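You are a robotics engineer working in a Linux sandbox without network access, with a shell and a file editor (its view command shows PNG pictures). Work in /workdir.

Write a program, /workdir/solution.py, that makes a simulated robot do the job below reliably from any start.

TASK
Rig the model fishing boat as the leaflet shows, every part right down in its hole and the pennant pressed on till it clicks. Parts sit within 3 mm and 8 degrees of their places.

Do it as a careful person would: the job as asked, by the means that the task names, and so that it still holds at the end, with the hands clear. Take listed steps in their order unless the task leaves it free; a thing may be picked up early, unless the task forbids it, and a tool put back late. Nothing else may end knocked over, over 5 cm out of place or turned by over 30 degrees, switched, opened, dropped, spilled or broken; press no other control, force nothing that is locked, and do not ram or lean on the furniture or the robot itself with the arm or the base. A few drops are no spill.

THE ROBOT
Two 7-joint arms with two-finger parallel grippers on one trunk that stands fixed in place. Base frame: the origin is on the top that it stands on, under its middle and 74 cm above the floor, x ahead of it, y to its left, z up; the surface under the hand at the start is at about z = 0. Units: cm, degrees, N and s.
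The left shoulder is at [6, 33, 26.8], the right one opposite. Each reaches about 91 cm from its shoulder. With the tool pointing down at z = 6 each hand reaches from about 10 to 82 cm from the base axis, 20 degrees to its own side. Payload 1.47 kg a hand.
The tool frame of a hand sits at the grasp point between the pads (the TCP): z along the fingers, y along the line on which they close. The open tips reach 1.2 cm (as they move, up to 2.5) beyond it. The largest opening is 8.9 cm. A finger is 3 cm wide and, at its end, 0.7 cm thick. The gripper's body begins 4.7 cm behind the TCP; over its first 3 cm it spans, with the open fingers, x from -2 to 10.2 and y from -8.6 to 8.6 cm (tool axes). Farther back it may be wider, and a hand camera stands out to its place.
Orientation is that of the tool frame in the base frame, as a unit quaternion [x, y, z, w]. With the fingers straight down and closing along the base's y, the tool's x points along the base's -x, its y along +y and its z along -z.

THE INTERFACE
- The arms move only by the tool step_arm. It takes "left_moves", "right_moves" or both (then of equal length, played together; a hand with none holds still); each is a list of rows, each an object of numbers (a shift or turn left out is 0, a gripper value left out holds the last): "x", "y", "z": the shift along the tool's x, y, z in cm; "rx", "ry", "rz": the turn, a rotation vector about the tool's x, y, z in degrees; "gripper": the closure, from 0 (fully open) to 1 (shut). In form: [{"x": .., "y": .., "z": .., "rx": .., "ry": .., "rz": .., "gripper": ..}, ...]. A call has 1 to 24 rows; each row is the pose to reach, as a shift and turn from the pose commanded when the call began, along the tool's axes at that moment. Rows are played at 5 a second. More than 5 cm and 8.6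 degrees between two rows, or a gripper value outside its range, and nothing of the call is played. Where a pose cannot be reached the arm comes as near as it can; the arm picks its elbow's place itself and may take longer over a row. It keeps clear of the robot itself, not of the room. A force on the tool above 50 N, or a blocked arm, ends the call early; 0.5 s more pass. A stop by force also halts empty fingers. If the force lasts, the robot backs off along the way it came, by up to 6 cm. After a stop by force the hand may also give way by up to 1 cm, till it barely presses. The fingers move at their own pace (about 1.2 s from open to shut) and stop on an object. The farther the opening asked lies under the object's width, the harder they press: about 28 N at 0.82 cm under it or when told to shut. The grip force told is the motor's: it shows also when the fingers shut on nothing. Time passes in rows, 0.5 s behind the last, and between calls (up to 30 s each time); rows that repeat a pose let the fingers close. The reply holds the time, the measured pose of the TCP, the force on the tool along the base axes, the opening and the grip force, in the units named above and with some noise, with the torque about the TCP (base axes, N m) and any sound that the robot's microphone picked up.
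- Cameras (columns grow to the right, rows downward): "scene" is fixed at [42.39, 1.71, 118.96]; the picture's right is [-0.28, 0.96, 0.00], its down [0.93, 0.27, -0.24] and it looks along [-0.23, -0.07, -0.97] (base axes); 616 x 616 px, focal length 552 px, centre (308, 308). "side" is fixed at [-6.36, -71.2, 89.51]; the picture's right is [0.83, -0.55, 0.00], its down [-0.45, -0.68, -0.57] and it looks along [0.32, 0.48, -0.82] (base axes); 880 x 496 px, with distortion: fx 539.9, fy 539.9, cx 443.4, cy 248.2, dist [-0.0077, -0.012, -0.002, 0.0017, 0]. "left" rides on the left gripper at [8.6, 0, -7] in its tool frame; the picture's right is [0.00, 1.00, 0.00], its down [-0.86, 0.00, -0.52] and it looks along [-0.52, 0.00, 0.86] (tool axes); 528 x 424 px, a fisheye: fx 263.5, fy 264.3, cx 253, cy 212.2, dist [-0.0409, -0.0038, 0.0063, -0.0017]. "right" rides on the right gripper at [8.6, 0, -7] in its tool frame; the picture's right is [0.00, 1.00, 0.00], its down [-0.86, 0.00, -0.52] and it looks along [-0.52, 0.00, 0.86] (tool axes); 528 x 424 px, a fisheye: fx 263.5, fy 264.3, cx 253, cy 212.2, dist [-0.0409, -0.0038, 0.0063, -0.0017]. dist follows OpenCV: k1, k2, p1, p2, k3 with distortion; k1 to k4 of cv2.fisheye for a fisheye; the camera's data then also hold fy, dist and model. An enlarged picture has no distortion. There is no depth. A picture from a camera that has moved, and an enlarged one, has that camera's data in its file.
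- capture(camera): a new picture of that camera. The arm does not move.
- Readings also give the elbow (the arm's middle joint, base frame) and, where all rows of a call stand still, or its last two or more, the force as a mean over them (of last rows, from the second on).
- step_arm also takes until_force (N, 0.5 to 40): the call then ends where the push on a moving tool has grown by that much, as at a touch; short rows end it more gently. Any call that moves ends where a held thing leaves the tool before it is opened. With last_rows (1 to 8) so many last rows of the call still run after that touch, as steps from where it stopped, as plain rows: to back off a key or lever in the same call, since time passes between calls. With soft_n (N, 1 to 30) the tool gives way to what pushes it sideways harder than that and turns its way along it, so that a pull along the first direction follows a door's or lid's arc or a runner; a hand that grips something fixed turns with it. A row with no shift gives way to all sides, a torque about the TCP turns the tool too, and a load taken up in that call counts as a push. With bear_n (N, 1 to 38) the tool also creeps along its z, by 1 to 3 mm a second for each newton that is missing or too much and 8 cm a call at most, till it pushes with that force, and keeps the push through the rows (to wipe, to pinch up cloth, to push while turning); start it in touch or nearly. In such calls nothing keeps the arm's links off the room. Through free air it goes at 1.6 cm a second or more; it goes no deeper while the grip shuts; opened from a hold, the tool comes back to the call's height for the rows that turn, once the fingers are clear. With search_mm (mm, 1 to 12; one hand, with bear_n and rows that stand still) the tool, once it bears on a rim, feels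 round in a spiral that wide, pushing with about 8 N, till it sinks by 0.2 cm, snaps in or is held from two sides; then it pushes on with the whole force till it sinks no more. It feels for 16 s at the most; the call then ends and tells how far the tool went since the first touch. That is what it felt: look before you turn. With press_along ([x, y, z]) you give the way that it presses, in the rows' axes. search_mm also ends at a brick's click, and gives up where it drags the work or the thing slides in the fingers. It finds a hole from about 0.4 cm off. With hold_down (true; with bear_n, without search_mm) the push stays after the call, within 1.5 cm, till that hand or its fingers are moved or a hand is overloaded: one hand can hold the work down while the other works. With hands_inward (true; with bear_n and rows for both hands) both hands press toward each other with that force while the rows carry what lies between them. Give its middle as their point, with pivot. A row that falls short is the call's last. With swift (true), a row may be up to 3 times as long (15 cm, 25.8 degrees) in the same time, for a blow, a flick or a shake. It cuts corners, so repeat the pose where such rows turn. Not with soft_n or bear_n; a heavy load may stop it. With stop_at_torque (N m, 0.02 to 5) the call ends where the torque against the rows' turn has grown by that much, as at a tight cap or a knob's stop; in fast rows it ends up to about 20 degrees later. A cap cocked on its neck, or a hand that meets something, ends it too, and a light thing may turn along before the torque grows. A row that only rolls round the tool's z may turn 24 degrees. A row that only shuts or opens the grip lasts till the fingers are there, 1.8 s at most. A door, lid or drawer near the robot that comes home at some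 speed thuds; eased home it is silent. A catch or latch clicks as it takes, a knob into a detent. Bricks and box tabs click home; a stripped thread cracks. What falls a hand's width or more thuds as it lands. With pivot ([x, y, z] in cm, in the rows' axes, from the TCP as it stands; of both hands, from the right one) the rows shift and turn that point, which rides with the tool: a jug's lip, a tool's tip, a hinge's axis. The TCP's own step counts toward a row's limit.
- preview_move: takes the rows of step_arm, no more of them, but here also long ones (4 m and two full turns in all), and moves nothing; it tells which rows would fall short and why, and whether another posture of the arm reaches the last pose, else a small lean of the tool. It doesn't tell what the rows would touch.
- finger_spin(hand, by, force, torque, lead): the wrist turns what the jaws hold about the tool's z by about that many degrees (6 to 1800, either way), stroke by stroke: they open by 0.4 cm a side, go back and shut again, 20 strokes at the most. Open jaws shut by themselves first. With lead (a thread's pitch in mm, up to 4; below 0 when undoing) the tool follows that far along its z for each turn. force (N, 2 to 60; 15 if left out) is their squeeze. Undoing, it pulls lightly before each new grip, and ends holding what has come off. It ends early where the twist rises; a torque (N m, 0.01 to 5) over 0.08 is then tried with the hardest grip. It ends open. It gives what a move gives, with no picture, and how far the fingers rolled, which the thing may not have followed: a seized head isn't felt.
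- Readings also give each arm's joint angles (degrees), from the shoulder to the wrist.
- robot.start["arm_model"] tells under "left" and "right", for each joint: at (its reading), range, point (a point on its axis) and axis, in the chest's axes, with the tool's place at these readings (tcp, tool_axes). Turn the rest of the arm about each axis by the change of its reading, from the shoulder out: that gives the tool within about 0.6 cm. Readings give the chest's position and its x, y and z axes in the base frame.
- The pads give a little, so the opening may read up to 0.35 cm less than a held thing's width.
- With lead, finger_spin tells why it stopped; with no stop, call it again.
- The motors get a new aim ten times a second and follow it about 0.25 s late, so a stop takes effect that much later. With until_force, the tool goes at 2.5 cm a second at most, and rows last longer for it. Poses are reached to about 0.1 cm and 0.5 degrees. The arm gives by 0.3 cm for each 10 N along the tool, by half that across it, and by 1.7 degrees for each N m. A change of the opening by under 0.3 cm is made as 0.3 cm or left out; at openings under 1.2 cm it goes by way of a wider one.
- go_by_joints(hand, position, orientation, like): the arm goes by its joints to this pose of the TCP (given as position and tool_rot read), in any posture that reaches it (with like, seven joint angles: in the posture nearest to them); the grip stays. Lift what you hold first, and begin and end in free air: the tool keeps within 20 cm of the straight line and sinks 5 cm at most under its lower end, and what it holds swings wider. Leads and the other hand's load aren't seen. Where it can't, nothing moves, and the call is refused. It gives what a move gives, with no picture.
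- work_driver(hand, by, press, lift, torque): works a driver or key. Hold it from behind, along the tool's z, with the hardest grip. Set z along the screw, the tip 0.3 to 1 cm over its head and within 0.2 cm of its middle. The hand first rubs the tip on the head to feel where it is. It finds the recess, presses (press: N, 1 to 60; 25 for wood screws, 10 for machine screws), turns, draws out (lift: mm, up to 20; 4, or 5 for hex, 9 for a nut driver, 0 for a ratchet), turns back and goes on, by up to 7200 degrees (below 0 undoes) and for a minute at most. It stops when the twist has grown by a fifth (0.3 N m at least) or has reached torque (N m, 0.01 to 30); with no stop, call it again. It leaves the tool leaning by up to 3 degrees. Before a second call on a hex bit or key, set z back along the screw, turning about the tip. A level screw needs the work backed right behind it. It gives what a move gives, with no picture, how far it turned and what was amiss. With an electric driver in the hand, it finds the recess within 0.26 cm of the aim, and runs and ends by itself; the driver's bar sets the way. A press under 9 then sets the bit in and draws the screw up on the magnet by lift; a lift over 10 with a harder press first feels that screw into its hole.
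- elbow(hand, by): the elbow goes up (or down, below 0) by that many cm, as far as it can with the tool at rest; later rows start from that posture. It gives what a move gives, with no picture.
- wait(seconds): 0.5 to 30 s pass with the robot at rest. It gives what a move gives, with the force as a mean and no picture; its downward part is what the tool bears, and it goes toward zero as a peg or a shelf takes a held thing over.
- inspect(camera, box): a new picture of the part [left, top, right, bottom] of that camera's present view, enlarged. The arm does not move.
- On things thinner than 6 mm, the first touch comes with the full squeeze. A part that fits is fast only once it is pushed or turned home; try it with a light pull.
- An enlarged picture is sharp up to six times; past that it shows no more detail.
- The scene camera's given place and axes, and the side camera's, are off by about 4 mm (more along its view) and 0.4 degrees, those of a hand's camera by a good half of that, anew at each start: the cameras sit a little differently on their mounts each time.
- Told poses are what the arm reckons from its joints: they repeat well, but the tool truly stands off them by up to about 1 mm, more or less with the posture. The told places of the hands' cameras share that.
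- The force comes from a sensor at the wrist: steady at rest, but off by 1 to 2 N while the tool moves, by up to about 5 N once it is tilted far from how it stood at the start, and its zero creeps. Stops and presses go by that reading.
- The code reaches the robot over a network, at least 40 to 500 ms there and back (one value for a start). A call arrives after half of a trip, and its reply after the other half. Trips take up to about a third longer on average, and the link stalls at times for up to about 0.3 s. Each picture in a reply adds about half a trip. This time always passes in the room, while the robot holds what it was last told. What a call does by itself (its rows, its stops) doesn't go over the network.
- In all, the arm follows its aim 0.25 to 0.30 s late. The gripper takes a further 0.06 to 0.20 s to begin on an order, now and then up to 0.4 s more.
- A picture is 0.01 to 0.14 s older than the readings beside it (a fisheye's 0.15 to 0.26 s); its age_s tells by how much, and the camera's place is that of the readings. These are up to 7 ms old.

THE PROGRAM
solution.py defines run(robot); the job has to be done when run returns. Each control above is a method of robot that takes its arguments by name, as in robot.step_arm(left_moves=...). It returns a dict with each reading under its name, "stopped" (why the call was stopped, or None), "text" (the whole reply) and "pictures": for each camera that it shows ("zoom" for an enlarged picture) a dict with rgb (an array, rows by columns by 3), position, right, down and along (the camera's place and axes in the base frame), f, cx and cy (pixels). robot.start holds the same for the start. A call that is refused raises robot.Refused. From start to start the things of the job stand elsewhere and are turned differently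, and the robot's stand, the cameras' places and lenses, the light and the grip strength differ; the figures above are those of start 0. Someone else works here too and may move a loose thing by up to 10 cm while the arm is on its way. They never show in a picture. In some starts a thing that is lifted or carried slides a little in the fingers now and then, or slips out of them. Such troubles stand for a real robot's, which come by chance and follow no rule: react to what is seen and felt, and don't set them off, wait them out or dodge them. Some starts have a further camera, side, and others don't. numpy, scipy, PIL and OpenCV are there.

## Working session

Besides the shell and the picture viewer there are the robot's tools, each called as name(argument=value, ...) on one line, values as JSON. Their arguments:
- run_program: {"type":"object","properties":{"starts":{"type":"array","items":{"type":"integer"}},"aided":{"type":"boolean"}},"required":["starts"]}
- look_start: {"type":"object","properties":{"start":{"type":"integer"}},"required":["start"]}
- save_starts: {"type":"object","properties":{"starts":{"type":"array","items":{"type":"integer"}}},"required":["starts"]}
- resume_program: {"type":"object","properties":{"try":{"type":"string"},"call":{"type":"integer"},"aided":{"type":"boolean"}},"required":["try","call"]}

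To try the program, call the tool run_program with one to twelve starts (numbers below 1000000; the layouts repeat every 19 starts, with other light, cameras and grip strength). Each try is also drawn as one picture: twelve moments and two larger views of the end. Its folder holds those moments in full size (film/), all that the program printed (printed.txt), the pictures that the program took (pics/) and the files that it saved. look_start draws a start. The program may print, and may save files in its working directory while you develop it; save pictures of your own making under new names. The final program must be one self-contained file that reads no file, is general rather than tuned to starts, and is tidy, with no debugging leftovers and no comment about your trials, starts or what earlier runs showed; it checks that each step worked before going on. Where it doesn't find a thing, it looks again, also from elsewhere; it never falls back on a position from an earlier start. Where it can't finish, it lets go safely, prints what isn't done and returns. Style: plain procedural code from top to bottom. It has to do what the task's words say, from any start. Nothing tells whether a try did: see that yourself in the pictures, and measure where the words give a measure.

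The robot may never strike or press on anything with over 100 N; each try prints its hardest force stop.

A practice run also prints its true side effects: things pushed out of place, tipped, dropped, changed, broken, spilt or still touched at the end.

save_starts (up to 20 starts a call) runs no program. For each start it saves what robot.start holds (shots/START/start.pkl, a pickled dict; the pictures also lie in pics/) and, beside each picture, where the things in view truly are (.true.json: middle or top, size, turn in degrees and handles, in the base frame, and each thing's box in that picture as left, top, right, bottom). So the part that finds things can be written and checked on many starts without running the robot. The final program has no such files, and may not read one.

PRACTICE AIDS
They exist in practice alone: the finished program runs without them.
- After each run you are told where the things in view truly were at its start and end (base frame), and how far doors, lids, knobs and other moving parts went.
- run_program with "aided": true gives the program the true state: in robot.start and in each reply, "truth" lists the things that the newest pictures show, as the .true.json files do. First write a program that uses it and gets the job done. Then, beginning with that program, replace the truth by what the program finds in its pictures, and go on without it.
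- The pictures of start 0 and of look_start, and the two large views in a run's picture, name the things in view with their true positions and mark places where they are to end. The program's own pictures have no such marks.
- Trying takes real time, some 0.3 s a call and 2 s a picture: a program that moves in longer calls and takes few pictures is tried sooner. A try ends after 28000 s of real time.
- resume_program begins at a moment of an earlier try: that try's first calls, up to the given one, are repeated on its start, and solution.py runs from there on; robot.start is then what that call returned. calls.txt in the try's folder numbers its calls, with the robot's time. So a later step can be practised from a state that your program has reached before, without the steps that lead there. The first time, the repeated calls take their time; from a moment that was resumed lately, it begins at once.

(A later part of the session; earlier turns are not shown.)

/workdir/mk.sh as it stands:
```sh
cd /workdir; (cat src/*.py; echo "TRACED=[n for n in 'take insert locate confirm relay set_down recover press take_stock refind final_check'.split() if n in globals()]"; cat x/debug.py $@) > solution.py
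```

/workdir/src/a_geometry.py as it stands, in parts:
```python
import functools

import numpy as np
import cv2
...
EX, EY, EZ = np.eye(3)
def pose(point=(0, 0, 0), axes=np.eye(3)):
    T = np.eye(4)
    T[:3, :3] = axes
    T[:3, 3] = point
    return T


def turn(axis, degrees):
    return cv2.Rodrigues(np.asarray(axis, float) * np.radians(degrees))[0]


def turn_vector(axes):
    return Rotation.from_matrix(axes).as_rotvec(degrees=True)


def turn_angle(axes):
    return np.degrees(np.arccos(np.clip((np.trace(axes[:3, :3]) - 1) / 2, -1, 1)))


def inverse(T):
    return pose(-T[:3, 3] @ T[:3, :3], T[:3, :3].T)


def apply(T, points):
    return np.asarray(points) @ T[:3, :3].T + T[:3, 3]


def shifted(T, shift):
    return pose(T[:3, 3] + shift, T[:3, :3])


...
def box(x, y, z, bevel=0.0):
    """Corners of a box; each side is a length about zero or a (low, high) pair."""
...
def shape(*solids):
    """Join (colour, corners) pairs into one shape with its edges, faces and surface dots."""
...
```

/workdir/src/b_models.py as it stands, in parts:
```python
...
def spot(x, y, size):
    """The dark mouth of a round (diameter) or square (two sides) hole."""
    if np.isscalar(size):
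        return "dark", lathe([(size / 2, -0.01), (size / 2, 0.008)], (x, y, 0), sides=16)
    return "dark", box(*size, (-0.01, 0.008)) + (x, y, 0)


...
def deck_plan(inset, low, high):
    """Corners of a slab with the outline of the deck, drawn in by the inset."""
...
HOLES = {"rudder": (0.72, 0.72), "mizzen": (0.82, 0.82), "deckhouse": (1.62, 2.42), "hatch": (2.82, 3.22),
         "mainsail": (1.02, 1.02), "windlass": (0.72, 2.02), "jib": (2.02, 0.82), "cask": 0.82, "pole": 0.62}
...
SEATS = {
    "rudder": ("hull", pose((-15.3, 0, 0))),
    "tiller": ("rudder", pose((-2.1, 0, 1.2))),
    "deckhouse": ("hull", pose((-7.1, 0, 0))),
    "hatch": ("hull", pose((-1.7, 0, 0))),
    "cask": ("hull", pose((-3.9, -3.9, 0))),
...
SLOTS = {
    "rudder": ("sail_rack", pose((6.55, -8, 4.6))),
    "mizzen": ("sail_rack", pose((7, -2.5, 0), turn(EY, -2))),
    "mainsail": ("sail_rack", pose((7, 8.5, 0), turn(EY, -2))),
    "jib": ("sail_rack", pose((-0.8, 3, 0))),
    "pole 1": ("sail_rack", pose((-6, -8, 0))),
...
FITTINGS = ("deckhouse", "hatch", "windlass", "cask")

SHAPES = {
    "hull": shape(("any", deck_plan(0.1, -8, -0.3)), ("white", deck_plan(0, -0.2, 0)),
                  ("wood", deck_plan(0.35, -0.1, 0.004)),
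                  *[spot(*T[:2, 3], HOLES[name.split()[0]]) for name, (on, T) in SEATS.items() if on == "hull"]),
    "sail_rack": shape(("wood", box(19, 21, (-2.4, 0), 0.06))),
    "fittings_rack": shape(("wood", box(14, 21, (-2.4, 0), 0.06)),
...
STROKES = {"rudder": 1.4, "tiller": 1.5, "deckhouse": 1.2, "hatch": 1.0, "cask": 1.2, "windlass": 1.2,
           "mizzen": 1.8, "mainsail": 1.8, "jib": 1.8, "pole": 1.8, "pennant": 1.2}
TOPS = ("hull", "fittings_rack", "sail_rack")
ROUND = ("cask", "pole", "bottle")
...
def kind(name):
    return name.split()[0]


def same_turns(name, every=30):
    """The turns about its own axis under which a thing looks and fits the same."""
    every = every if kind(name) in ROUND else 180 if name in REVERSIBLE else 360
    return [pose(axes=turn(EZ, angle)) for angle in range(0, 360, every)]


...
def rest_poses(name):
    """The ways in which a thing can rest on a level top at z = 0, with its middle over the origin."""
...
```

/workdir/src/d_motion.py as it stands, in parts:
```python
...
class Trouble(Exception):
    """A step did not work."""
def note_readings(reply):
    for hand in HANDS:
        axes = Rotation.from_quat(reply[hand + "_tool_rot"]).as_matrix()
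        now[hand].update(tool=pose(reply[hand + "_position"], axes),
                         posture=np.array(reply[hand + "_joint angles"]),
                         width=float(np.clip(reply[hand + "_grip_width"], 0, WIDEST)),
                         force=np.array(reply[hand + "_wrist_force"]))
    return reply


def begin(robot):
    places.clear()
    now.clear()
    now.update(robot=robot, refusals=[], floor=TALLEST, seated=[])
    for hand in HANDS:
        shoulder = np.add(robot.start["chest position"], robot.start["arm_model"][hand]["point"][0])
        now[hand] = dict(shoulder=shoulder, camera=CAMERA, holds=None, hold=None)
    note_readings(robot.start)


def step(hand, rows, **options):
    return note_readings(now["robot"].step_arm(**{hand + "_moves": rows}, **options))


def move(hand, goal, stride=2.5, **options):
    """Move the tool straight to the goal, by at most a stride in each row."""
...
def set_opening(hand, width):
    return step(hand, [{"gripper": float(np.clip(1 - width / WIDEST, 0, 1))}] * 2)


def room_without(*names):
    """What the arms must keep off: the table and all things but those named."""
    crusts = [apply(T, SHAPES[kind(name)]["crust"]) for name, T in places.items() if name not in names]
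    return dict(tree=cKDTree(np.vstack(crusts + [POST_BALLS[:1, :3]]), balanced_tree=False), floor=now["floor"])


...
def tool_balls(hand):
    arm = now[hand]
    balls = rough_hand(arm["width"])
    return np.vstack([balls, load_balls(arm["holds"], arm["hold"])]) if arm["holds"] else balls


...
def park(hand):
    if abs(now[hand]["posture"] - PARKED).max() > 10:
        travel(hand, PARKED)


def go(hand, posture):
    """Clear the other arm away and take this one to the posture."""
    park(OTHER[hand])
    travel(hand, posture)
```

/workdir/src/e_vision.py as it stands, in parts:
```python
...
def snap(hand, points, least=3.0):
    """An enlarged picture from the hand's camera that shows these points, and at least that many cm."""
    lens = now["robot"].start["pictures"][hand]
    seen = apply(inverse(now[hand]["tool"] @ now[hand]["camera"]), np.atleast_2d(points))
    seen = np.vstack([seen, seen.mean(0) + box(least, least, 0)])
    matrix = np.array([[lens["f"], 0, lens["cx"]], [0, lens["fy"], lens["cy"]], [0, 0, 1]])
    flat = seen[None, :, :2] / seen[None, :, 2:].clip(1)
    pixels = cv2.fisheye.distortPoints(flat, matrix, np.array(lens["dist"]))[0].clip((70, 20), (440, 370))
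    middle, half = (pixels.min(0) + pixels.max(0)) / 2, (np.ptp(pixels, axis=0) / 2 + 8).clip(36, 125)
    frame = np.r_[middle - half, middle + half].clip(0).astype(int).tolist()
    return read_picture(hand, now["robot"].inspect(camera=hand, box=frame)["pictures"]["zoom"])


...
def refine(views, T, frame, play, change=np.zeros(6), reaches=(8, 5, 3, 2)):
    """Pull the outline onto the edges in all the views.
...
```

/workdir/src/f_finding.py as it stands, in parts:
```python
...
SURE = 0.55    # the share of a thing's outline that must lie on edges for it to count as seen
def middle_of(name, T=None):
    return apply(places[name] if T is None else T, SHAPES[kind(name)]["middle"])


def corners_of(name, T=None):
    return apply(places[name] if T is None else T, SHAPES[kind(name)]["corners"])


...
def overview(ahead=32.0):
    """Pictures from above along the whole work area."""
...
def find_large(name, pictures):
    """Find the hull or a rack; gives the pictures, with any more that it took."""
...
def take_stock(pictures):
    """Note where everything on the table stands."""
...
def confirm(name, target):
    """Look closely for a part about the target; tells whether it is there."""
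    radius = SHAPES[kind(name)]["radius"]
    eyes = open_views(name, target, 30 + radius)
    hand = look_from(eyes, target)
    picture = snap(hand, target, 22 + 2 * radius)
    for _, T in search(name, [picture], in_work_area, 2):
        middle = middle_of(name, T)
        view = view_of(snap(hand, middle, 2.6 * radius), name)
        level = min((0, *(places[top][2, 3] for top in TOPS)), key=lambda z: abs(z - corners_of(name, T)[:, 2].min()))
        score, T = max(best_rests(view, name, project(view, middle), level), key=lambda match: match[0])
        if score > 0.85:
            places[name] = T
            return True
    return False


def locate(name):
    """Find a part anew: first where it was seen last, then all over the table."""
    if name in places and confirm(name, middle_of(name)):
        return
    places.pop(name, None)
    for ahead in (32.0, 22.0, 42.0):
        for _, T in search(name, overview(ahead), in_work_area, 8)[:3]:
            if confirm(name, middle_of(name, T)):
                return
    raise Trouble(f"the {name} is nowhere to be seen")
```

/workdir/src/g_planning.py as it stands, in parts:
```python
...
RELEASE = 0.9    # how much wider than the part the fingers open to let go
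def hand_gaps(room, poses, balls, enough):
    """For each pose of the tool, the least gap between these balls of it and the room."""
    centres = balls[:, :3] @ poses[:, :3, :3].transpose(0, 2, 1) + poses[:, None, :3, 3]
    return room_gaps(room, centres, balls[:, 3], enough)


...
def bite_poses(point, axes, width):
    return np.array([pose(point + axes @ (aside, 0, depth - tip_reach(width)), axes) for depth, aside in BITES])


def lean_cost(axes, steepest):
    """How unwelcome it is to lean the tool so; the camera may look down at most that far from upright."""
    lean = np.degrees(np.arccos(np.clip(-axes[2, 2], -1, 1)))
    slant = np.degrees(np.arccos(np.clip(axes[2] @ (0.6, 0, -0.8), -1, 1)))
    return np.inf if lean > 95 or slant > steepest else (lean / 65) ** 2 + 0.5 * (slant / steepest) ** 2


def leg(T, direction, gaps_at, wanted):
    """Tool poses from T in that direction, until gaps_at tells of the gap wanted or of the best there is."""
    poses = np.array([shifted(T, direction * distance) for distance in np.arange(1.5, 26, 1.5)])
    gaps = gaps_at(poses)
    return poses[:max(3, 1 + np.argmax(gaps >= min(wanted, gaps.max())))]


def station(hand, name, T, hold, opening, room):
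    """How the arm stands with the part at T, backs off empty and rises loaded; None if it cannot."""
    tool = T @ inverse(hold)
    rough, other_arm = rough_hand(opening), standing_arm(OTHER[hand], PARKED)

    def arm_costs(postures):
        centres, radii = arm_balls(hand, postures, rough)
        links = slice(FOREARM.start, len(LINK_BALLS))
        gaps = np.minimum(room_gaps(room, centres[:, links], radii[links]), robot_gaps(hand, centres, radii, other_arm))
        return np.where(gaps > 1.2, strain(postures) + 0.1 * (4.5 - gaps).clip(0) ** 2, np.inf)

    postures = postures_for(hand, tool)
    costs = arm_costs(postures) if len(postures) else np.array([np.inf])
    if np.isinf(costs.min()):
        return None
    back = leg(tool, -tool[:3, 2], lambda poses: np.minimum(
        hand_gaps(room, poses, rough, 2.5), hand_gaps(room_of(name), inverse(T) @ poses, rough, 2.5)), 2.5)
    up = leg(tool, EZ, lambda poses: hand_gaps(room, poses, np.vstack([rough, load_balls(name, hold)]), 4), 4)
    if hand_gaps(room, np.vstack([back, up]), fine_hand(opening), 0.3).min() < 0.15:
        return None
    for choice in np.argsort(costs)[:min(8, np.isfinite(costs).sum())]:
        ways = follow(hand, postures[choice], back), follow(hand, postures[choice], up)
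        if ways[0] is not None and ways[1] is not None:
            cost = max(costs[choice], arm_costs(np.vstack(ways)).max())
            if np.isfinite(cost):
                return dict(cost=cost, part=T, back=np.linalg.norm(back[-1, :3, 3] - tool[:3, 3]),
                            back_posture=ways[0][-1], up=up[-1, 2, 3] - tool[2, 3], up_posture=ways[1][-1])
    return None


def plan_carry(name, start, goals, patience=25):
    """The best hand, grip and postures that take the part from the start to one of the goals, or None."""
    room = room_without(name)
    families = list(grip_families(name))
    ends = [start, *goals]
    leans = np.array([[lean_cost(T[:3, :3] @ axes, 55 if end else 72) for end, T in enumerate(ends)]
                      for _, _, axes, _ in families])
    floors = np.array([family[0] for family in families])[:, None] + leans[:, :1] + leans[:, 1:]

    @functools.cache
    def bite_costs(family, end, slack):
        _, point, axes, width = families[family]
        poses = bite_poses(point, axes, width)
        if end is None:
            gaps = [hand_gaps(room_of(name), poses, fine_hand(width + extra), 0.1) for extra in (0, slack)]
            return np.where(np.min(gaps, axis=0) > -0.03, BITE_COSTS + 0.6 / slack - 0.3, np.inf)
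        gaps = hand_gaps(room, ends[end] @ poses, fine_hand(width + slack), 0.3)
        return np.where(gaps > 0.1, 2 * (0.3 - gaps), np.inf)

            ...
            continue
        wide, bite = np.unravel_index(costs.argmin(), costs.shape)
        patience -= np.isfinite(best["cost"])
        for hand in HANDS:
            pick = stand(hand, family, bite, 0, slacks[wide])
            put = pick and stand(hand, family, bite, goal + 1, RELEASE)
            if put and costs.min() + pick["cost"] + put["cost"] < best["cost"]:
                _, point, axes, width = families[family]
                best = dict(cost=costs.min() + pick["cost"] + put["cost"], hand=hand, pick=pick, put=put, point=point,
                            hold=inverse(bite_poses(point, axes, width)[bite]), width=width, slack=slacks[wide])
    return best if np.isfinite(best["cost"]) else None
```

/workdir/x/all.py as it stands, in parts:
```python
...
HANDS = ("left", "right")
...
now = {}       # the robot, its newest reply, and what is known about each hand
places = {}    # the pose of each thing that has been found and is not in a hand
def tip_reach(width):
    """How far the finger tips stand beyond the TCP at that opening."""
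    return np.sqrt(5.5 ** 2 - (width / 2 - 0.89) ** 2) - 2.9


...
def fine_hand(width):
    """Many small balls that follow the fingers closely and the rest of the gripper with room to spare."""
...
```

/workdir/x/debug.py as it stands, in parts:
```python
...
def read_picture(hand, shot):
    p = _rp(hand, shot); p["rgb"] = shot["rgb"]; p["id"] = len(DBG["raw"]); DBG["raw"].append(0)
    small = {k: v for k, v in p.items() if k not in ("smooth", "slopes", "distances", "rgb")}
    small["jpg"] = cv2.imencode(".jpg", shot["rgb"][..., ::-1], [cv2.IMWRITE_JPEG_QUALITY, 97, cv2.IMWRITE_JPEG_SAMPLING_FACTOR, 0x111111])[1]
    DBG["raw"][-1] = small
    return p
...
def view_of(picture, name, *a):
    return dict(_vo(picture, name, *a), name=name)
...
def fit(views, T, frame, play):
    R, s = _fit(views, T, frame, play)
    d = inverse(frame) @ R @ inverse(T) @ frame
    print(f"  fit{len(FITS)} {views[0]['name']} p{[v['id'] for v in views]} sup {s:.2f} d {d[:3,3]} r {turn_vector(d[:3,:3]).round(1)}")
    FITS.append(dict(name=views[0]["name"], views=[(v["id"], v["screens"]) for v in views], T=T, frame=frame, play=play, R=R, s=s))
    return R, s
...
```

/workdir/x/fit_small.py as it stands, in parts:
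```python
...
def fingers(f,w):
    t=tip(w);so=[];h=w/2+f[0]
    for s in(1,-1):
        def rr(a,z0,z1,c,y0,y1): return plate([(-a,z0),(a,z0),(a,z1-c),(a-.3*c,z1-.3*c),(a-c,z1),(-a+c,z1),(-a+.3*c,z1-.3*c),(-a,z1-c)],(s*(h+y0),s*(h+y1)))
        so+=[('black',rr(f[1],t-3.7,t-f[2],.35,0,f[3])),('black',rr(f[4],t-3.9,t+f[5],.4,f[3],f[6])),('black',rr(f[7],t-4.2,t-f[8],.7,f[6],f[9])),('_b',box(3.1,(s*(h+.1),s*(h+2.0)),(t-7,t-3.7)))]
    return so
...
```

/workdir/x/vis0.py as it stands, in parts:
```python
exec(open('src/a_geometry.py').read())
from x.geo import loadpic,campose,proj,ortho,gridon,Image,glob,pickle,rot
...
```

```bash
cd /workdir && python3 - <<'E'
import re
def sub(f,a,b,n=1):
    s=open(f).read();assert a in s,(f,a);open(f,'w').write(s.replace(a,b,n))
sub('src/a_geometry.py','import functools\n','import functools\nimport time\n')
sub('src/e_vision.py','''    return read_picture(hand, now["robot"].inspect(''','''    time.sleep(0.25)    # pictures are older than the readings, so the arm must have stood still a while
    return read_picture(hand, now["robot"].inspect(''')
sub('src/b_models.py','''SHAPES = {
    "hull": shape(("any", deck_plan(0.1, -8, -0.3)), ("white", deck_plan(0, -0.2, 0)),
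                  ("wood", deck_plan(0.35, -0.1, 0.004)),
                  *[spot(*T[:2, 3], HOLES[name.split()[0]]) for name, (on, T) in SEATS.items() if on == "hull"]),
''','''DECK_HOLES = [spot(*T[:2, 3], HOLES[name.split()[0]]) for name, (on, T) in SEATS.items() if on == "hull"]

SHAPES = {
    "hull": shape(("any", deck_plan(0.1, -8, -0.3)), ("white", deck_plan(0, -0.05, 0)),
                  ("wood", deck_plan(0.35, -0.1, 0.004)), *DECK_HOLES),
    "holes": shape(*DECK_HOLES),
''')
sub('src/d_motion.py','''                         force=np.array(reply[hand + "_wrist_force"]))
    return reply
''','''                         force=np.array(reply[hand + "_wrist_force"]))
    hand = holder()
    if hand and ("left the tool" in (reply["stopped"] or "") or now[hand]["width"] < 0.4 * now[hand]["bite"] - 0.1):
        raise Trouble(f"the {lose(hand)} has slipped out")
    return reply


def holder():
    return next((hand for hand in HANDS if now[hand]["holds"]), None)


def lose(hand):
    """Note that the hand no longer has its part, and where that was; gives its name."""
    arm = now[hand]
    name = arm["holds"]
    now["lost"][name] = arm["tool"] @ arm["hold"]
    arm.update(holds=None, hold=None)
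    return name
''')
sub('src/d_motion.py','seated=[])','seated=[], lost={})')
sub('src/f_finding.py','''    if name in places and confirm(name, middle_of(name)):
        return
    places.pop(name, None)
''','''    places.pop(name, None)
    if confirm(name, middle_of(name, now["lost"][name]) * (1, 1, 0) + 2 * EZ):
        return
''')
sub('src/f_finding.py','22 + 2 * radius','26 + 2 * radius')
sub('src/g_planning.py','''def plan_carry(name, start, goals, patience=25):
    """The best hand, grip and postures that take the part from the start to one of the goals, or None."""''',
'''def plan_carry(name, start, goals, tolls=0.0, patience=25):
    """The best hand, grip and postures that take the part from the start to one of the goals, or None."""''')
sub('src/g_planning.py','leans[:, :1] + leans[:, 1:]\n','leans[:, :1] + leans[:, 1:] + tolls\n')
sub('src/g_planning.py','''                return dict(cost=cost, part=T, back=np.linalg.norm(back[-1, :3, 3] - tool[:3, 3]),
                            back_posture=ways[0][-1], up=up[-1, 2, 3] - tool[2, 3], up_posture=ways[1][-1])''',
'''                return dict(cost=cost, part=T, hold=hold, back=ways[0][-1], up=ways[1][-1])''')
sub('src/g_planning.py','put=put, point=point,','put=put,')
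sub('src/g_planning.py','''                            hold=inverse(bite_poses(point, axes, width)[bite]), width=width, slack=slacks[wide])''','''                            width=families[family][3], slack=slacks[wide])''')
sub('src/g_planning.py','''                _, point, axes, width = families[family]
                best''','''                best''')
s=open('src/g_planning.py').read()
s+='''def seats_of(name):
    on, seat = SEATS[name]
    return [places[on] @ seat @ T for T in same_turns(name)]


def resting_places(name):
    """Poses in which the part could rest on the freest spots of the table."""
    crusts = np.vstack([apply(T, SHAPES[kind(other)]["crust"]) for other, T in places.items() if other != name])
    spots = np.mgrid[22:56:2, -50:60:2].reshape(2, -1).T
    merits = cKDTree(crusts[:, :2]).query(spots)[0].clip(0, 12) - 0.04 * np.linalg.norm(spots - (38, 0), axis=1)
    poses = []
    for _ in range(2):
        best = spots[merits.argmax()]
        merits[np.linalg.norm(spots - best, axis=1) < 15] = -np.inf
        for rest in rest_poses(name):
            repeats = len(same_turns(name, 45)) if abs(rest[2, 2]) > 0.99 and kind(name) not in ROUND else 1
            poses += [pose(np.r_[best, 0], turn(EZ, yaw)) @ rest for yaw in range(0, 360 // repeats, 45 // repeats)
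                      if rest[2, 2] > -0.5]
    return poses


def plan_way(name):
    """The carry to the part's seat or, where that is awkward, to a better place on the table."""
    seats = seats_of(name)
    plan = plan_carry(name, places[name], seats)
    if plan and plan["cost"] < 5:
        return plan
    stops, tolls = resting_places(name), [0] * len(seats)
    for T in stops:
        onward = plan_carry(name, T, seats, patience=2)
        tolls.append(1 + onward["cost"] if onward else 15 - 3 * T[2, 2])
    plan = plan_carry(name, places[name], seats + stops, np.array(tolls), 60)
    if not plan:
        raise Trouble(f"no grip reaches the {name}")
    return plan


def best_station(hand, goals):
    """The best way to bring the part, as it is held now, to one of the goals, or None."""
    arm, room = now[hand], room_without()
    opening = arm["width"] + RELEASE
    tools = np.array(goals) @ inverse(arm["hold"])
    best, least = None, np.inf
    for T, tool, gap in zip(goals, tools, hand_gaps(room, tools, fine_hand(opening), 0.3)):
        lean = lean_cost(tool[:3, :3], 75)
        put = gap > 0.05 and lean < least and station(hand, arm["holds"], T, arm["hold"], opening, room)
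        if put and lean + put["cost"] < least:
            best, least = put, lean + put["cost"]
    return best


'''
open('src/g_planning.py','w').write(s)
E
cat > src/h_job.py <<'E'
# ---------------------------------------------------------------- measuring


def in_slot(name):
    rack, slot = SLOTS[name]
    return name in places and is_near(places[name], places[rack] @ slot, 1.5, 12)


def is_near(A, B, distance, angle):
    return np.linalg.norm(A[:3, 3] - B[:3, 3]) < distance and turn_angle(inverse(A) @ B) < angle


def nearest_seat(name, T):
    return min(seats_of(name), key=lambda seat: turn_angle(inverse(seat) @ T))


def note_place(name, T):
    """Note a thing's new pose, and that of the parts that stand on it."""
    change = T @ inverse(places[name])
    riders = now["seated"] if name == "hull" else [part for part in SLOTS if SLOTS[part][0] == name and in_slot(part)]
    for thing in [name, *riders]:
        places[thing] = change @ places[thing]


def measure(name, pictures, point, play):
    """Match a standing thing anew; its play is along the base's axes and about the point."""
    views = [view_of(picture, name) for picture in pictures]
    T, support = fit(views, places[name], pose(point), play)
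    if support < SURE:
        now["lost"][name] = places[name]
        raise Trouble(f"the {name} is not where it was")
    if name == "hull":
        views = [dict(view, body=SHAPES["holes"]) for view in views]
        T = refine(views, T, pose(point), (0.1, 0.1, 0.15, 0.002, 0.002, 0.003))[0]
    note_place(name, T)


def is_long(name):
    return SHAPES[kind(name)]["radius"] > 6


def measure_hold(hand, pictures):
    """See how the part lies in the fingers: as before, or else slid or turned between them."""
    arm = now[hand]
    T = arm["tool"] @ arm["hold"]
    views = [view_of(picture, arm["holds"]) for picture in pictures]
    pads = arm["tool"] @ pose((0, 0, tip_reach(arm["width"]) - 1))
    kept, slid = (fit(views, T, pads, play)
                  for play in ((0.05, 0.08, 0.05, 0.01, 0.01, 0.02), (0.5, 0.08, 0.5, 0.02, 0.12, 0.05)))
    T, support = slid if slid[1] > kept[1] + 0.08 else kept
    if support < 0.35:
        raise Trouble(f"the {arm['holds']} is not seen in the fingers")
    arm["hold"] = inverse(arm["tool"]) @ T


def portraits(hand):
    """A picture of the held part and, if it is long, one of its foot."""
    name, T = now[hand]["holds"], now[hand]["tool"] @ now[hand]["hold"]
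    return [snap(hand, corners_of(name, T), 6)] + [snap(hand, T[:3, 3], 6) for _ in range(is_long(name))]


# ---------------------------------------------------------------- taking and fitting parts


def glide(hand, goal, force=6):
    """Move straight to the goal through what should be free air."""
    stopped = move(hand, goal, 0.5, until_force=force)["stopped"]
    if stopped:
        raise Trouble(f"the {hand} hand was {stopped}")


def back_off(hand):
    """Draw the hand out into free air: upward with a load, else along its fingers."""
    arm, room, balls = now[hand], room_without(), tool_balls(hand)
    direction, wanted = (EZ, 4) if arm["holds"] else (-arm["tool"][:3, 2], 2.5)
    if hand_gaps(room, arm["tool"][None], balls, 3)[0] < 2:
        glide(hand, leg(arm["tool"], direction, lambda poses: hand_gaps(room, poses, balls, wanted), wanted)[-1], 20)


def take(name, plan):
    hand, grip = plan["hand"], inverse(plan["pick"]["hold"])
    arm = now[hand]
    lean = 0.035 if in_slot(name) else 0.003
    set_opening(hand, plan["width"] + plan["slack"])
    go(hand, plan["pick"]["back"])
    pictures = []
    for _ in range(3):
        pictures.append(snap(hand, corners_of(name), 6))
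        measure(name, pictures, places[name][:3, 3], (0.4, 0.4, 0.15, lean, lean, 0.1))
        if not is_near(places[name], plan["pick"]["part"], 1, 10):
            raise Trouble(f"the {name} has moved")
        if is_near(arm["tool"], places[name] @ grip, 0.15, 1.5):
            break
        glide(hand, places[name] @ grip)
    set_opening(hand, 0)
    if abs(arm["width"] - plan["width"]) > 0.4:
        set_opening(hand, plan["width"] + plan["slack"])
        now["lost"][name] = places[name]
        raise Trouble(f"the fingers have not got the {name}")
    arm.update(holds=name, hold=inverse(arm["tool"]) @ places.pop(name), bite=arm["width"])
    back_off(hand)


def let_go(hand):
    arm = now[hand]
    places[arm["holds"]] = arm["tool"] @ arm["hold"]
    arm.update(holds=None, hold=None)
    set_opening(hand, arm["width"] + RELEASE)


def set_down(hand, put):
    arm = now[hand]
    go(hand, put["up"])
    measure_hold(hand, portraits(hand))
    glide(hand, shifted(put["part"], EZ) @ inverse(arm["hold"]))
    move(hand, shifted(put["part"], -0.6 * EZ) @ inverse(arm["hold"]), 0.1, until_force=3)
    let_go(hand)
    back_off(hand)


def insert(hand, put):
    arm = now[hand]
    name = arm["holds"]
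    on, stroke = SEATS[name][0], STROKES[kind(name)]
    seat = inverse(places[on]) @ nearest_seat(name, put["part"])

    def over_seat(height):
        return places[on] @ seat @ pose(height * EZ) @ inverse(arm["hold"])

    go(hand, put["up"])
    point = (places[on] @ seat)[:3, 3]
    play = (0.3, 0.3, 0.15, 0.002, 0.002, 0.02) if on == "hull" else (0.3, 0.3, 0.15, 0.01, 0.01, 0.02)
    pictures = [snap(hand, point, 14)]
    measure(on, pictures, point, play)
    measure_hold(hand, portraits(hand))
    height = arm["tool"][2, 3] - over_seat(0)[2, 3]
    if not is_near(arm["tool"], over_seat(height), 0.25, 1.5):
        glide(hand, over_seat(height))
    glide(hand, over_seat(stroke + 1.5))
    foot = corners_of(name, arm["tool"] @ arm["hold"])
    foot = foot[np.linalg.norm(foot - point, axis=1) < 7.5]
    pictures.append(snap(hand, np.vstack([foot, point + box(3, 3, 0)])))
    measure(on, pictures, point, play)
    measure_hold(hand, pictures[-1:] + (portraits(hand)[:1] if is_long(name) else []))
    glide(hand, over_seat(stroke + 0.25))
    for force in (5, 12) + (35,) * (name == "pennant"):
        move(hand, over_seat(-0.3 - 0.03 * force), 0.1, until_force=force)
        off = inverse(places[on] @ seat) @ arm["tool"] @ arm["hold"]
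        print("   off", name, off[:3, 3], turn_vector(off[:3, :3]))
    let_go(hand)
    now["seated"].append(name)
    pictures = [snap(hand, corners_of(name), 6)]
    back_off(hand)
    measure(name, pictures, point, (0.05, 0.05, 0.3, 0.01, 0.01, 0.02))


def is_home(name):
    return name in now["seated"]


def find_again(name):
    if name in TOPS:
        old = places[name]
        find_large(name, overview())
        new, places[name] = places[name], old
        note_place(name, new)
    elif name not in now["seated"]:
        locate(name)
    del now["lost"][name]


def install(name):
    """Bring one part to its seat, going on from wherever a trouble leaves it."""
    for _ in range(10):
        try:
            for hand in HANDS:
                back_off(hand)
            for thing in list(now["lost"]):
                find_again(thing)
            hand = holder()
            if hand:
                put = best_station(hand, seats_of(name)) or best_station(hand, resting_places(name))
            elif is_home(name):
                return
            else:
                plan = plan_way(name)
                take(name, plan)
                hand, put = plan["hand"], plan["put"]
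            if is_near(put["part"], nearest_seat(name, put["part"]), 1, 5):
                insert(hand, put)
            else:
                set_down(hand, put)
        except Trouble as trouble:
            print(f"Trying again: {trouble}")
    raise Trouble(f"the {name} would not go in")


def run(robot):
    begin(robot)
    for hand in HANDS:
        tool = now[hand]["tool"]
        move(hand, shifted(tool, max(0, 40 - tool[2, 3]) * EZ), 4)
    take_stock(overview())
    for name in SEATS:
        if name in FITTINGS:
            now["lost"][name] = places[name]
        install(name)
    for hand in HANDS:
        park(hand)
E
cat >> x/debug.py <<'E'
_pw = plan_way
def plan_way(name):
    p = _pw(name); H = inverse(p["pick"]["hold"])
    ln = lambda T: round(float(np.degrees(np.arccos(-T[2, 2]))))
    print("  PLAN", name, p["hand"], round(p["cost"], 1), "lean", ln(p["pick"]["part"] @ H), ln(p["put"]["part"] @ H), "w", p["width"], "tcp", H[:3, 3], "x", H[:3, 0], "to", p["put"]["part"][:3, 3])
    return p
E
sed -i "s/'take insert/'install take insert/" mk.sh; sh mk.sh; python3 -c "import solution"
```

```text
(no output)
```

run_program(starts=[0,1,3,4,7,9,12,15])

```text
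start 0: the program ran to its end; ended at 97 s after 40 calls; force stops 0; side effects: boat rudder is still touched; picture: runs/012_start0/film.png
truly, at the start (base frame, cm): model boat hull middle [22.3, -0.1, 4.0], turned 110.0 degrees; red mainsail middle [42.2, 29.9, 11.1], turned -112.0 degrees; white jib middle [37.3, 32.5, 8.8], turned -112.0 degrees; yellow mizzen sail middle [31.1, 31.7, 8.2], turned -112.0 degrees; fishing pole middle [29.4, 42.4, 9.8], turned -112.0 degrees; fishing pole middle [34.5, 40.3, 9.8], turned -112.0 degrees; deckhouse middle [40.3, -17.2, 1.9], turned -31.0 degrees; hatch cover middle [43.7, -27.9, 1.2], turned -31.0 degrees; windlass middle [28.1, -48.1, 1.6], turned 83.0 degrees; little cask middle [18.8, -48.9, 1.8], turned 31.0 degrees; rudder middle [25.5, 32.5, 5.1], turned -112.0 degrees; tiller middle [21.2, -26.4, 3.1], turned -112.0 degrees; blue pennant middle [18.6, -32.9, 3.4], turned -112.0 degrees; brown gift bottle middle [39.0, -54.5, 8.3], turned -76.0 degrees; brown gift bottle middle [30.5, -54.5, 8.3], turned -88.0 degrees; fittings rack middle [26.4, -32.2, 1.7], turned -112.0 degrees
truly, at the end (base frame, cm): model boat hull middle [22.3, -0.1, 4.0], turned 110.0 degrees; red mainsail middle [42.2, 29.9, 11.1], turned -112.0 degrees; white jib middle [37.3, 32.5, 8.8], turned -112.0 degrees; yellow mizzen sail middle [31.1, 31.7, 8.2], turned -112.0 degrees; fishing pole middle [29.4, 42.4, 9.8], turned -112.0 degrees; fishing pole middle [34.5, 40.3, 9.8], turned -112.0 degrees; deckhouse middle [40.3, -17.2, 1.9], turned -31.0 degrees; hatch cover middle [43.7, -27.9, 1.2], turned -31.0 degrees; windlass middle [28.1, -48.1, 1.6], turned 83.0 degrees; little cask middle [18.8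, -48.9, 1.8], turned 31.0 degrees; rudder middle [28.1, -16.3, 18.3], turned 110.0 degrees; tiller middle [21.2, -26.4, 3.1], turned -112.0 degrees; blue pennant middle [18.6, -32.9, 3.4], turned -112.0 degrees; fittings rack middle [26.4, -32.2, 1.7], turned -112.0 degrees; leaflet middle [60.3, -8.9, 13.3], turned -84.0 degrees; brown gift bottle middle [30.5, -54.5, 8.3], turned -88.0 degrees

start 1: the program ran to its end; ended at 122 s after 50 calls; force stops 0; side effects: boat rudder is still touched; picture: runs/012_start1/film.png
truly, at the start (base frame, cm): model boat hull middle [29.8, 26.9, 4.0], turned 16.0 degrees; red mainsail middle [30.8, 52.1, 11.1], turned -126.0 degrees; white jib middle [26.7, 55.9, 8.8], turned -126.0 degrees; yellow mizzen sail middle [20.5, 56.6, 8.2], turned -126.0 degrees; fishing pole middle [21.4, 67.4, 9.8], turned -126.0 degrees; fishing pole middle [25.9, 64.1, 9.8], turned -126.0 degrees; deckhouse middle [43.7, 9.5, 1.7], turned 140.0 degrees; hatch cover middle [39.9, 12.3, 1.2], turned 12.0 degrees; windlass middle [45.5, -12.2, 1.6], turned 41.0 degrees; little cask middle [18.1, -15.6, 1.8], turned -63.0 degrees; rudder middle [15.2, 58.8, 5.1], turned -126.0 degrees; tiller middle [30.5, 2.3, 3.1], turned -88.0 degrees; blue pennant middle [30.7, -4.7, 3.4], turned -88.0 degrees; fittings rack middle [37.6, -1.0, 1.7], turned -88.0 degrees; sail rack middle [24.4, 57.8, 1.2], turned -126.0 degrees; leaflet middle [63.6, 22.2, 13.3], turned -91.0 degrees
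truly, at the end (base frame, cm): model boat hull middle [29.8, 26.9, 4.0], turned 16.0 degrees; red mainsail middle [30.8, 52.1, 11.1], turned -126.0 degrees; white jib middle [26.7, 55.9, 8.8], turned -126.0 degrees; yellow mizzen sail middle [20.5, 56.6, 8.2], turned -126.0 degrees; fishing pole middle [21.4, 67.3, 9.8], turned -126.0 degrees; fishing pole middle [25.9, 64.1, 9.8], turned -126.0 degrees; deckhouse middle [43.7, 9.5, 1.7], turned 140.0 degrees; hatch cover middle [39.9, 12.3, 1.2], turned 12.0 degrees; windlass middle [45.5, -12.2, 1.6], turned 41.0 degrees; little cask middle [18.1, -15.6, 1.8], turned -63.0 degrees; rudder middle [13.1, 22.2, 18.2], turned 16.0 degrees; tiller middle [30.5, 2.3, 3.1], turned -88.0 degrees; blue pennant middle [30.7, -4.7, 3.4], turned -88.0 degrees; fittings rack middle [37.6, -1.0, 1.7], turned -88.0 degrees; short divider middle [35.4, -82.5, 3.6], turned -90.0 degrees; sail rack middle [24.4, 57.8, 1.2], turned -126.0 degrees

start 3: the program ran to its end; ended at 93 s after 39 calls; force stops 0; side effects: boat rudder is still touched; picture: runs/012_start3/film.png
truly, at the start (base frame, cm): model boat hull middle [16.4, 2.5, 4.0], turned -74.0 degrees; red mainsail middle [47.1, 36.6, 11.1], turned -89.0 degrees; white jib middle [41.6, 37.1, 8.8], turned -89.0 degrees; yellow mizzen sail middle [36.1, 34.0, 8.2], turned -89.0 degrees; fishing pole middle [30.5, 43.1, 9.8], turned -89.0 degrees; fishing pole middle [36.0, 43.2, 9.8], turned -89.0 degrees; deckhouse middle [43.1, 2.1, 1.9], turned 58.0 degrees; hatch cover middle [34.0, -9.1, 1.2], turned -126.0 degrees; windlass middle [18.2, -26.1, 1.6], turned 168.0 degrees; little cask middle [31.3, -22.7, 1.8], turned 124.0 degrees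; rudder middle [30.7, 32.6, 5.1], turned -89.0 degrees; tiller middle [26.6, -30.7, 3.1], turned -88.0 degrees; blue pennant middle [26.7, -37.7, 3.4], turned -88.0 degrees; leaflet middle [58.9, 3.9, 13.3], turned -95.0 degrees; fittings rack middle [33.6, -34.0, 1.7], turned -88.0 degrees; brown gift bottle middle [39.0, -49.5, 8.3], turned -76.0 degrees
truly, at the end (base frame, cm): model boat hull middle [16.4, 2.5, 4.0], turned -74.0 degrees; red mainsail middle [47.1, 36.6, 11.1], turned -89.0 degrees; white jib middle [41.6, 37.1, 8.8], turned -89.0 degrees; yellow mizzen sail middle [36.1, 34.0, 8.2], turned -89.0 degrees; fishing pole middle [30.5, 43.1, 9.8], turned -89.0 degrees; fishing pole middle [36.0, 43.2, 9.8], turned -89.0 degrees; deckhouse middle [43.1, 2.1, 1.9], turned 58.0 degrees; hatch cover middle [34.0, -9.1, 1.2], turned -126.0 degrees; windlass middle [18.2, -26.1, 1.6], turned 168.0 degrees; little cask middle [31.3, -22.7, 1.8], turned 124.0 degrees; rudder middle [11.3, 19.0, 17.5], turned -74.0 degrees; tiller middle [26.6, -30.7, 3.1], turned -88.0 degrees; blue pennant middle [26.7, -37.7, 3.4], turned -88.0 degrees; sail rack middle [38.6, 37.3, 1.2], turned -89.0 degrees

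start 4: the program ran to its end; ended at 99 s after 39 calls; force stops 0; side effects: boat rudder is still touched; picture: runs/012_start4/film.png
truly, at the start (base frame, cm): model boat hull middle [31.3, 1.4, 4.0], turned 95.0 degrees; red mainsail middle [37.7, 30.3, 11.1], turned -124.0 degrees; white jib middle [33.5, 34.0, 8.8], turned -124.0 degrees; yellow mizzen sail middle [27.2, 34.6, 8.2], turned -124.0 degrees; fishing pole middle [27.9, 45.3, 9.8], turned -124.0 degrees; fishing pole middle [32.5, 42.2, 9.8], turned -124.0 degrees; deckhouse middle [40.3, -18.7, 1.9], turned 13.0 degrees; hatch cover middle [49.5, -28.1, 1.2], turned -20.0 degrees; windlass middle [18.4, -38.8, 1.6], turned -35.0 degrees; little cask middle [47.3, -42.9, 1.8], turned 36.0 degrees; rudder middle [21.9, 36.6, 5.1], turned -124.0 degrees; tiller middle [26.5, -29.3, 3.1], turned -86.0 degrees; blue pennant middle [27.0, -36.3, 3.4], turned -86.0 degrees; brown gift bottle middle [39.0, -49.5, 8.3], turned -76.0 degrees; yellow gift bottle middle [39.0, -58.3, 8.3], turned -76.0 degrees; leaflet middle [63.5, 0.9, 13.3], turned -92.0 degrees
truly, at the end (base frame, cm): model boat hull middle [31.3, 1.4, 4.0], turned 95.0 degrees; red mainsail middle [37.7, 30.3, 11.1], turned -124.0 degrees; white jib middle [33.5, 34.0, 8.8], turned -124.0 degrees; yellow mizzen sail middle [27.2, 34.6, 8.2], turned -124.0 degrees; fishing pole middle [27.9, 45.3, 9.8], turned -124.0 degrees; fishing pole middle [32.5, 42.2, 9.8], turned -124.0 degrees; deckhouse middle [40.3, -18.7, 1.9], turned 13.0 degrees; hatch cover middle [49.5, -28.1, 1.2], turned -20.0 degrees; windlass middle [18.4, -38.8, 1.6], turned -35.0 degrees; little cask middle [47.3, -42.9, 1.8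], turned 36.0 degrees; rudder middle [32.7, -15.9, 18.2], turned 95.0 degrees; tiller middle [26.5, -29.3, 3.1], turned -86.0 degrees; blue pennant middle [27.0, -36.3, 3.4], turned -86.0 degrees; fittings rack middle [33.7, -32.3, 1.7], turned -86.0 degrees; leaflet middle [63.5, 0.9, 13.3], turned -92.0 degrees; brown gift bottle middle [30.5, -49.5, 8.3], turned -88.0 degrees

start 7: the program ran to its end; ended at 98 s after 35 calls; force stops 0; side effects: boat rudder is still touched; picture: runs/012_start7/film.png
truly, at the start (base frame, cm): model boat hull middle [23.9, 11.1, 4.0], turned -147.0 degrees; red mainsail middle [33.6, 40.8, 11.1], turned -122.0 degrees; white jib middle [29.3, 44.3, 8.8], turned -122.0 degrees; yellow mizzen sail middle [23.0, 44.7, 8.2], turned -122.0 degrees; fishing pole middle [23.3, 55.4, 9.8], turned -122.0 degrees; fishing pole middle [28.0, 52.5, 9.8], turned -122.0 degrees; deckhouse middle [32.7, -11.3, 1.9], turned -26.0 degrees; hatch cover middle [47.9, -20.7, 1.2], turned 84.0 degrees; windlass middle [25.1, -12.8, 1.6], turned 49.0 degrees; little cask middle [18.2, -14.9, 1.8], turned -29.0 degrees; rudder middle [17.7, 46.5, 5.1], turned -122.0 degrees; tiller middle [23.2, -23.5, 3.1], turned -82.0 degrees; blue pennant middle [24.2, -30.5, 3.4], turned -82.0 degrees; leaflet middle [59.4, 14.8, 13.3], turned -75.0 degrees; fittings rack middle [30.6, -26.0, 1.7], turned -82.0 degrees; brown gift bottle middle [39.0, -39.5, 8.3], turned -76.0 degrees
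truly, at the end (base frame, cm): model boat hull middle [23.9, 11.1, 4.0], turned -147.0 degrees; red mainsail middle [33.6, 40.8, 11.1], turned -122.0 degrees; white jib middle [29.3, 44.3, 8.8], turned -122.0 degrees; yellow mizzen sail middle [23.0, 44.7, 8.2], turned -122.0 degrees; fishing pole middle [23.3, 55.4, 9.8], turned -122.0 degrees; fishing pole middle [28.0, 52.5, 9.8], turned -122.0 degrees; deckhouse middle [32.7, -11.3, 1.9], turned -26.0 degrees; hatch cover middle [47.9, -20.7, 1.2], turned 84.0 degrees; windlass middle [25.1, -12.8, 1.6], turned 49.0 degrees; little cask middle [18.2, -14.9, 1.8], turned -29.0 degrees; rudder middle [38.5, 20.5, 18.0], turned -147.0 degrees; tiller middle [23.2, -23.5, 3.1], turned -82.0 degrees; blue pennant middle [24.2, -30.5, 3.4], turned -82.0 degrees; leaflet middle [59.4, 14.8, 13.3], turned -75.0 degrees; sail rack middle [26.9, 46.1, 1.2], turned -122.0 degrees; bottle carrier middle [26.0, -67.0, 11.2], turned -90.0 degrees

start 9: the program ran to its end; ended at 109 s after 37 calls; force stops 0; side effects: boat rudder is still touched; picture: runs/012_start9/film.png
truly, at the start (base frame, cm): model boat hull middle [26.6, 10.7, 4.0], turned 111.0 degrees; red mainsail middle [44.9, 40.7, 11.1], turned -91.0 degrees; white jib middle [39.4, 41.4, 8.8], turned -91.0 degrees; yellow mizzen sail middle [33.9, 38.4, 8.2], turned -91.0 degrees; fishing pole middle [28.4, 47.7, 9.8], turned -91.0 degrees; fishing pole middle [33.9, 47.7, 9.8], turned -91.0 degrees; deckhouse middle [17.2, -13.4, 1.9], turned 53.0 degrees; hatch cover middle [46.5, -14.8, 1.2], turned 64.0 degrees; windlass middle [38.4, -32.3, 1.6], turned 109.0 degrees; little cask middle [14.7, -23.1, 1.8], turned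 88.0 degrees; rudder middle [28.3, 37.2, 5.1], turned -91.0 degrees; tiller middle [25.5, -20.1, 3.1], turned -90.0 degrees; blue pennant middle [25.5, -27.0, 3.4], turned -90.0 degrees; leaflet middle [58.4, 15.1, 13.3], turned -91.0 degrees; brown gift bottle middle [39.0, -39.5, 8.3], turned -76.0 degrees; fittings rack middle [32.5, -23.5, 1.7], turned -90.0 degrees
truly, at the end (base frame, cm): model boat hull middle [26.6, 10.7, 4.0], turned 111.0 degrees; red mainsail middle [44.9, 40.7, 11.1], turned -91.0 degrees; white jib middle [39.4, 41.4, 8.8], turned -91.0 degrees; yellow mizzen sail middle [33.9, 38.4, 8.2], turned -91.0 degrees; fishing pole middle [28.4, 47.7, 9.8], turned -91.0 degrees; fishing pole middle [33.9, 47.7, 9.8], turned -91.0 degrees; deckhouse middle [17.2, -13.4, 1.9], turned 53.0 degrees; hatch cover middle [46.5, -14.8, 1.2], turned 64.0 degrees; windlass middle [38.4, -32.3, 1.6], turned 109.0 degrees; little cask middle [14.7, -23.1, 1.8], turned 88.0 degrees; rudder middle [32.6, -5.4, 18.2], turned 111.0 degrees; tiller middle [25.5, -20.1, 3.1], turned -90.0 degrees; blue pennant middle [25.5, -27.0, 3.4], turned -90.0 degrees; fittings rack middle [32.5, -23.5, 1.7], turned -90.0 degrees; leaflet middle [58.4, 15.1, 13.3], turned -91.0 degrees; brown gift bottle middle [30.5, -39.5, 8.3], turned -88.0 degrees

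start 12: the program ran to its end; ended at 89 s after 38 calls; force stops 0; side effects: boat rudder is still touched; picture: runs/012_start12/film.png
truly, at the start (base frame, cm): model boat hull middle [28.4, 10.3, 4.0], turned -87.0 degrees; red mainsail middle [48.3, 50.7, 11.1], turned -60.0 degrees; white jib middle [43.2, 48.5, 8.8], turned -60.0 degrees; yellow mizzen sail middle [40.0, 43.1, 8.2], turned -60.0 degrees; fishing pole middle [30.6, 48.4, 9.8], turned -60.0 degrees; fishing pole middle [35.4, 51.1, 9.8], turned -60.0 degrees; deckhouse middle [16.2, -23.1, 1.9], turned 88.0 degrees; hatch cover middle [40.5, 4.0, 1.2], turned -47.0 degrees; windlass middle [43.0, -1.8, 1.6], turned 36.0 degrees; little cask middle [17.2, -8.3, 1.8], turned 17.0 degrees; rudder middle [35.9, 39.2, 5.1], turned -60.0 degrees; tiller middle [27.0, -15.4, 3.1], turned -99.0 degrees; blue pennant middle [25.8, -22.3, 3.4], turned -99.0 degrees; fittings rack middle [33.3, -19.9, 1.7], turned -99.0 degrees; leaflet middle [58.0, 2.3, 13.3], turned -87.0 degrees; brown gift bottle middle [39.0, -39.5, 8.3], turned -76.0 degrees
truly, at the end (base frame, cm): model boat hull middle [28.4, 10.3, 4.0], turned -87.0 degrees; red mainsail middle [48.3, 50.7, 11.1], turned -60.0 degrees; white jib middle [43.2, 48.5, 8.8], turned -60.0 degrees; yellow mizzen sail middle [40.0, 43.1, 8.2], turned -60.0 degrees; fishing pole middle [30.6, 48.4, 9.8], turned -60.0 degrees; fishing pole middle [35.4, 51.1, 9.8], turned -60.0 degrees; deckhouse middle [16.2, -23.1, 1.9], turned 88.0 degrees; hatch cover middle [40.5, 4.0, 1.2], turned -47.0 degrees; windlass middle [43.0, -1.8, 1.6], turned 36.0 degrees; little cask middle [17.2, -8.3, 1.8], turned 17.0 degrees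; rudder middle [27.3, 27.6, 18.2], turned -86.0 degrees; tiller middle [27.0, -15.4, 3.1], turned -99.0 degrees; blue pennant middle [25.8, -22.3, 3.4], turned -99.0 degrees; sail rack middle [40.5, 47.2, 1.2], turned -60.0 degrees; leaflet middle [58.0, 2.3, 13.3], turned -87.0 degrees; bottle carrier middle [26.0, -67.0, 11.2], turned -90.0 degrees

start 15: the program ran to its end; ended at 91 s after 34 calls; force stops 0; side effects: boat rudder is still touched; picture: runs/012_start15/film.png
truly, at the start (base frame, cm): model boat hull middle [22.9, 19.7, 4.0], turned -97.0 degrees; red mainsail middle [46.7, 60.4, 11.1], turned -71.0 degrees; white jib middle [41.2, 59.2, 8.8], turned -71.0 degrees; yellow mizzen sail middle [37.0, 54.5, 8.2], turned -71.0 degrees; fishing pole middle [28.8, 61.5, 9.8], turned -71.0 degrees; fishing pole middle [34.0, 63.3, 9.8], turned -71.0 degrees; deckhouse middle [44.3, -0.2, 1.9], turned 177.0 degrees; hatch cover middle [31.0, -1.5, 1.2], turned -174.0 degrees; windlass middle [39.8, 14.8, 1.6], turned 180.0 degrees; little cask middle [41.9, -4.6, 1.8], turned 179.0 degrees; rudder middle [32.2, 51.5, 5.1], turned -71.0 degrees; tiller middle [14.5, -9.7, 3.1], turned -101.0 degrees; blue pennant middle [13.1, -16.5, 3.4], turned -101.0 degrees; leaflet middle [59.9, 20.7, 13.3], turned -89.0 degrees; sail rack middle [38.3, 58.4, 1.2], turned -71.0 degrees; brown gift bottle middle [39.0, -29.5, 8.3], turned -76.0 degrees
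truly, at the end (base frame, cm): model boat hull middle [22.9, 19.7, 4.0], turned -97.0 degrees; red mainsail middle [46.7, 60.4, 11.1], turned -71.0 degrees; white jib middle [41.2, 59.2, 8.8], turned -71.0 degrees; yellow mizzen sail middle [37.0, 54.5, 8.2], turned -71.0 degrees; fishing pole middle [28.8, 61.5, 9.8], turned -71.0 degrees; fishing pole middle [34.0, 63.3, 9.8], turned -71.0 degrees; deckhouse middle [44.3, -0.2, 1.9], turned 177.0 degrees; hatch cover middle [31.0, -1.5, 1.2], turned -174.0 degrees; windlass middle [39.8, 14.8, 1.6], turned 180.0 degrees; little cask middle [41.9, -4.6, 1.8], turned 179.0 degrees; rudder middle [25.0, 37.0, 18.1], turned -97.0 degrees; tiller middle [14.5, -9.7, 3.1], turned -101.0 degrees; blue pennant middle [13.1, -16.5, 3.4], turned -101.0 degrees; sail rack middle [38.3, 58.4, 1.2], turned -71.0 degrees; leaflet middle [59.9, 20.7, 13.3], turned -89.0 degrees; short divider middle [35.4, -82.5, 3.6], turned -90.0 degrees
```

```bash
cd /workdir && grep -v '^\s*$' runs/012_start15/printed.txt | tail -32 | cut -c1-200
```

```text
  #25 t71 step l [28.83, 69.52, 45.89] F[0.4, 0.2, 0.5] M[-0.04, 0.09, 0.0] w5.18   
  #26 t73 go_b l [35.28, 51.52, 21.23] F[0.6, 0.1, 0.5] M[-0.03, 0.07, -0.01] w5.18   
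  fit0 rudder p[11] sup 0.91 d [ 0.24  0.1  -0.04] r [ 0.1  0.  -0.6]
  #28 t79 step l [32.57, 50.61, 9.65] F[0.0, -0.2, -0.1] M[0.03, 0.02, -0.02] w5.18 {'until_force': 6}  
  fit1 rudder p[11, 12] sup 0.92 d [-0.01 -0.   -0.01] r [ 0. -0. -0.]
  #30 t82 step l [32.59, 50.61, 9.68] F[0.2, -0.2, 0.2] M[0.01, 0.03, -0.01] w3.39   
  #31 t87 step l [32.55, 50.6, 20.13] F[0.5, -0.3, 0.4] M[0.05, 0.05, -0.03] w3.39 {'until_force': 20}  
> insert left [173s]
  #32 t89 go_b l [24.9, 36.01, 22.68] F[0.4, 0.0, 0.0] M[0.0, 0.07, -0.01] w3.39   
  fit2 hull p[13] sup 0.91 d [-0.11  0.09 -0.12] r [ 0.  0. -0.]
Traceback (most recent call last):
  File "solution.py", line 1653, in run
    try: _run(_Spy(robot))
         ~~~~^^^^^^^^^^^^^
  File "solution.py", line 1590, in run
    install(name)
    ~~~~~~~^^^^^^
  File "solution.py", line 1647, in g
    return fn(*a, **k)
  File "solution.py", line 1573, in install
    insert(hand, put)
    ~~~~~~^^^^^^^^^^^
  File "solution.py", line 1647, in g
    return fn(*a, **k)
  File "solution.py", line 1518, in insert
    measure_hold(hand, portraits(hand))
                       ~~~~~~~~~^^^^^^
  File "solution.py", line 1442, in portraits
    return [snap(hand, corners_of(name, T), 6)] + [snap(hand, T[:3, 3], 6) for _ in range(is_long(name))]
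                                                                                    ~~~~~^^^^^^^^^^^^^^^
TypeError: 'numpy.bool' object cannot be interpreted as an integer
END 178s 
```

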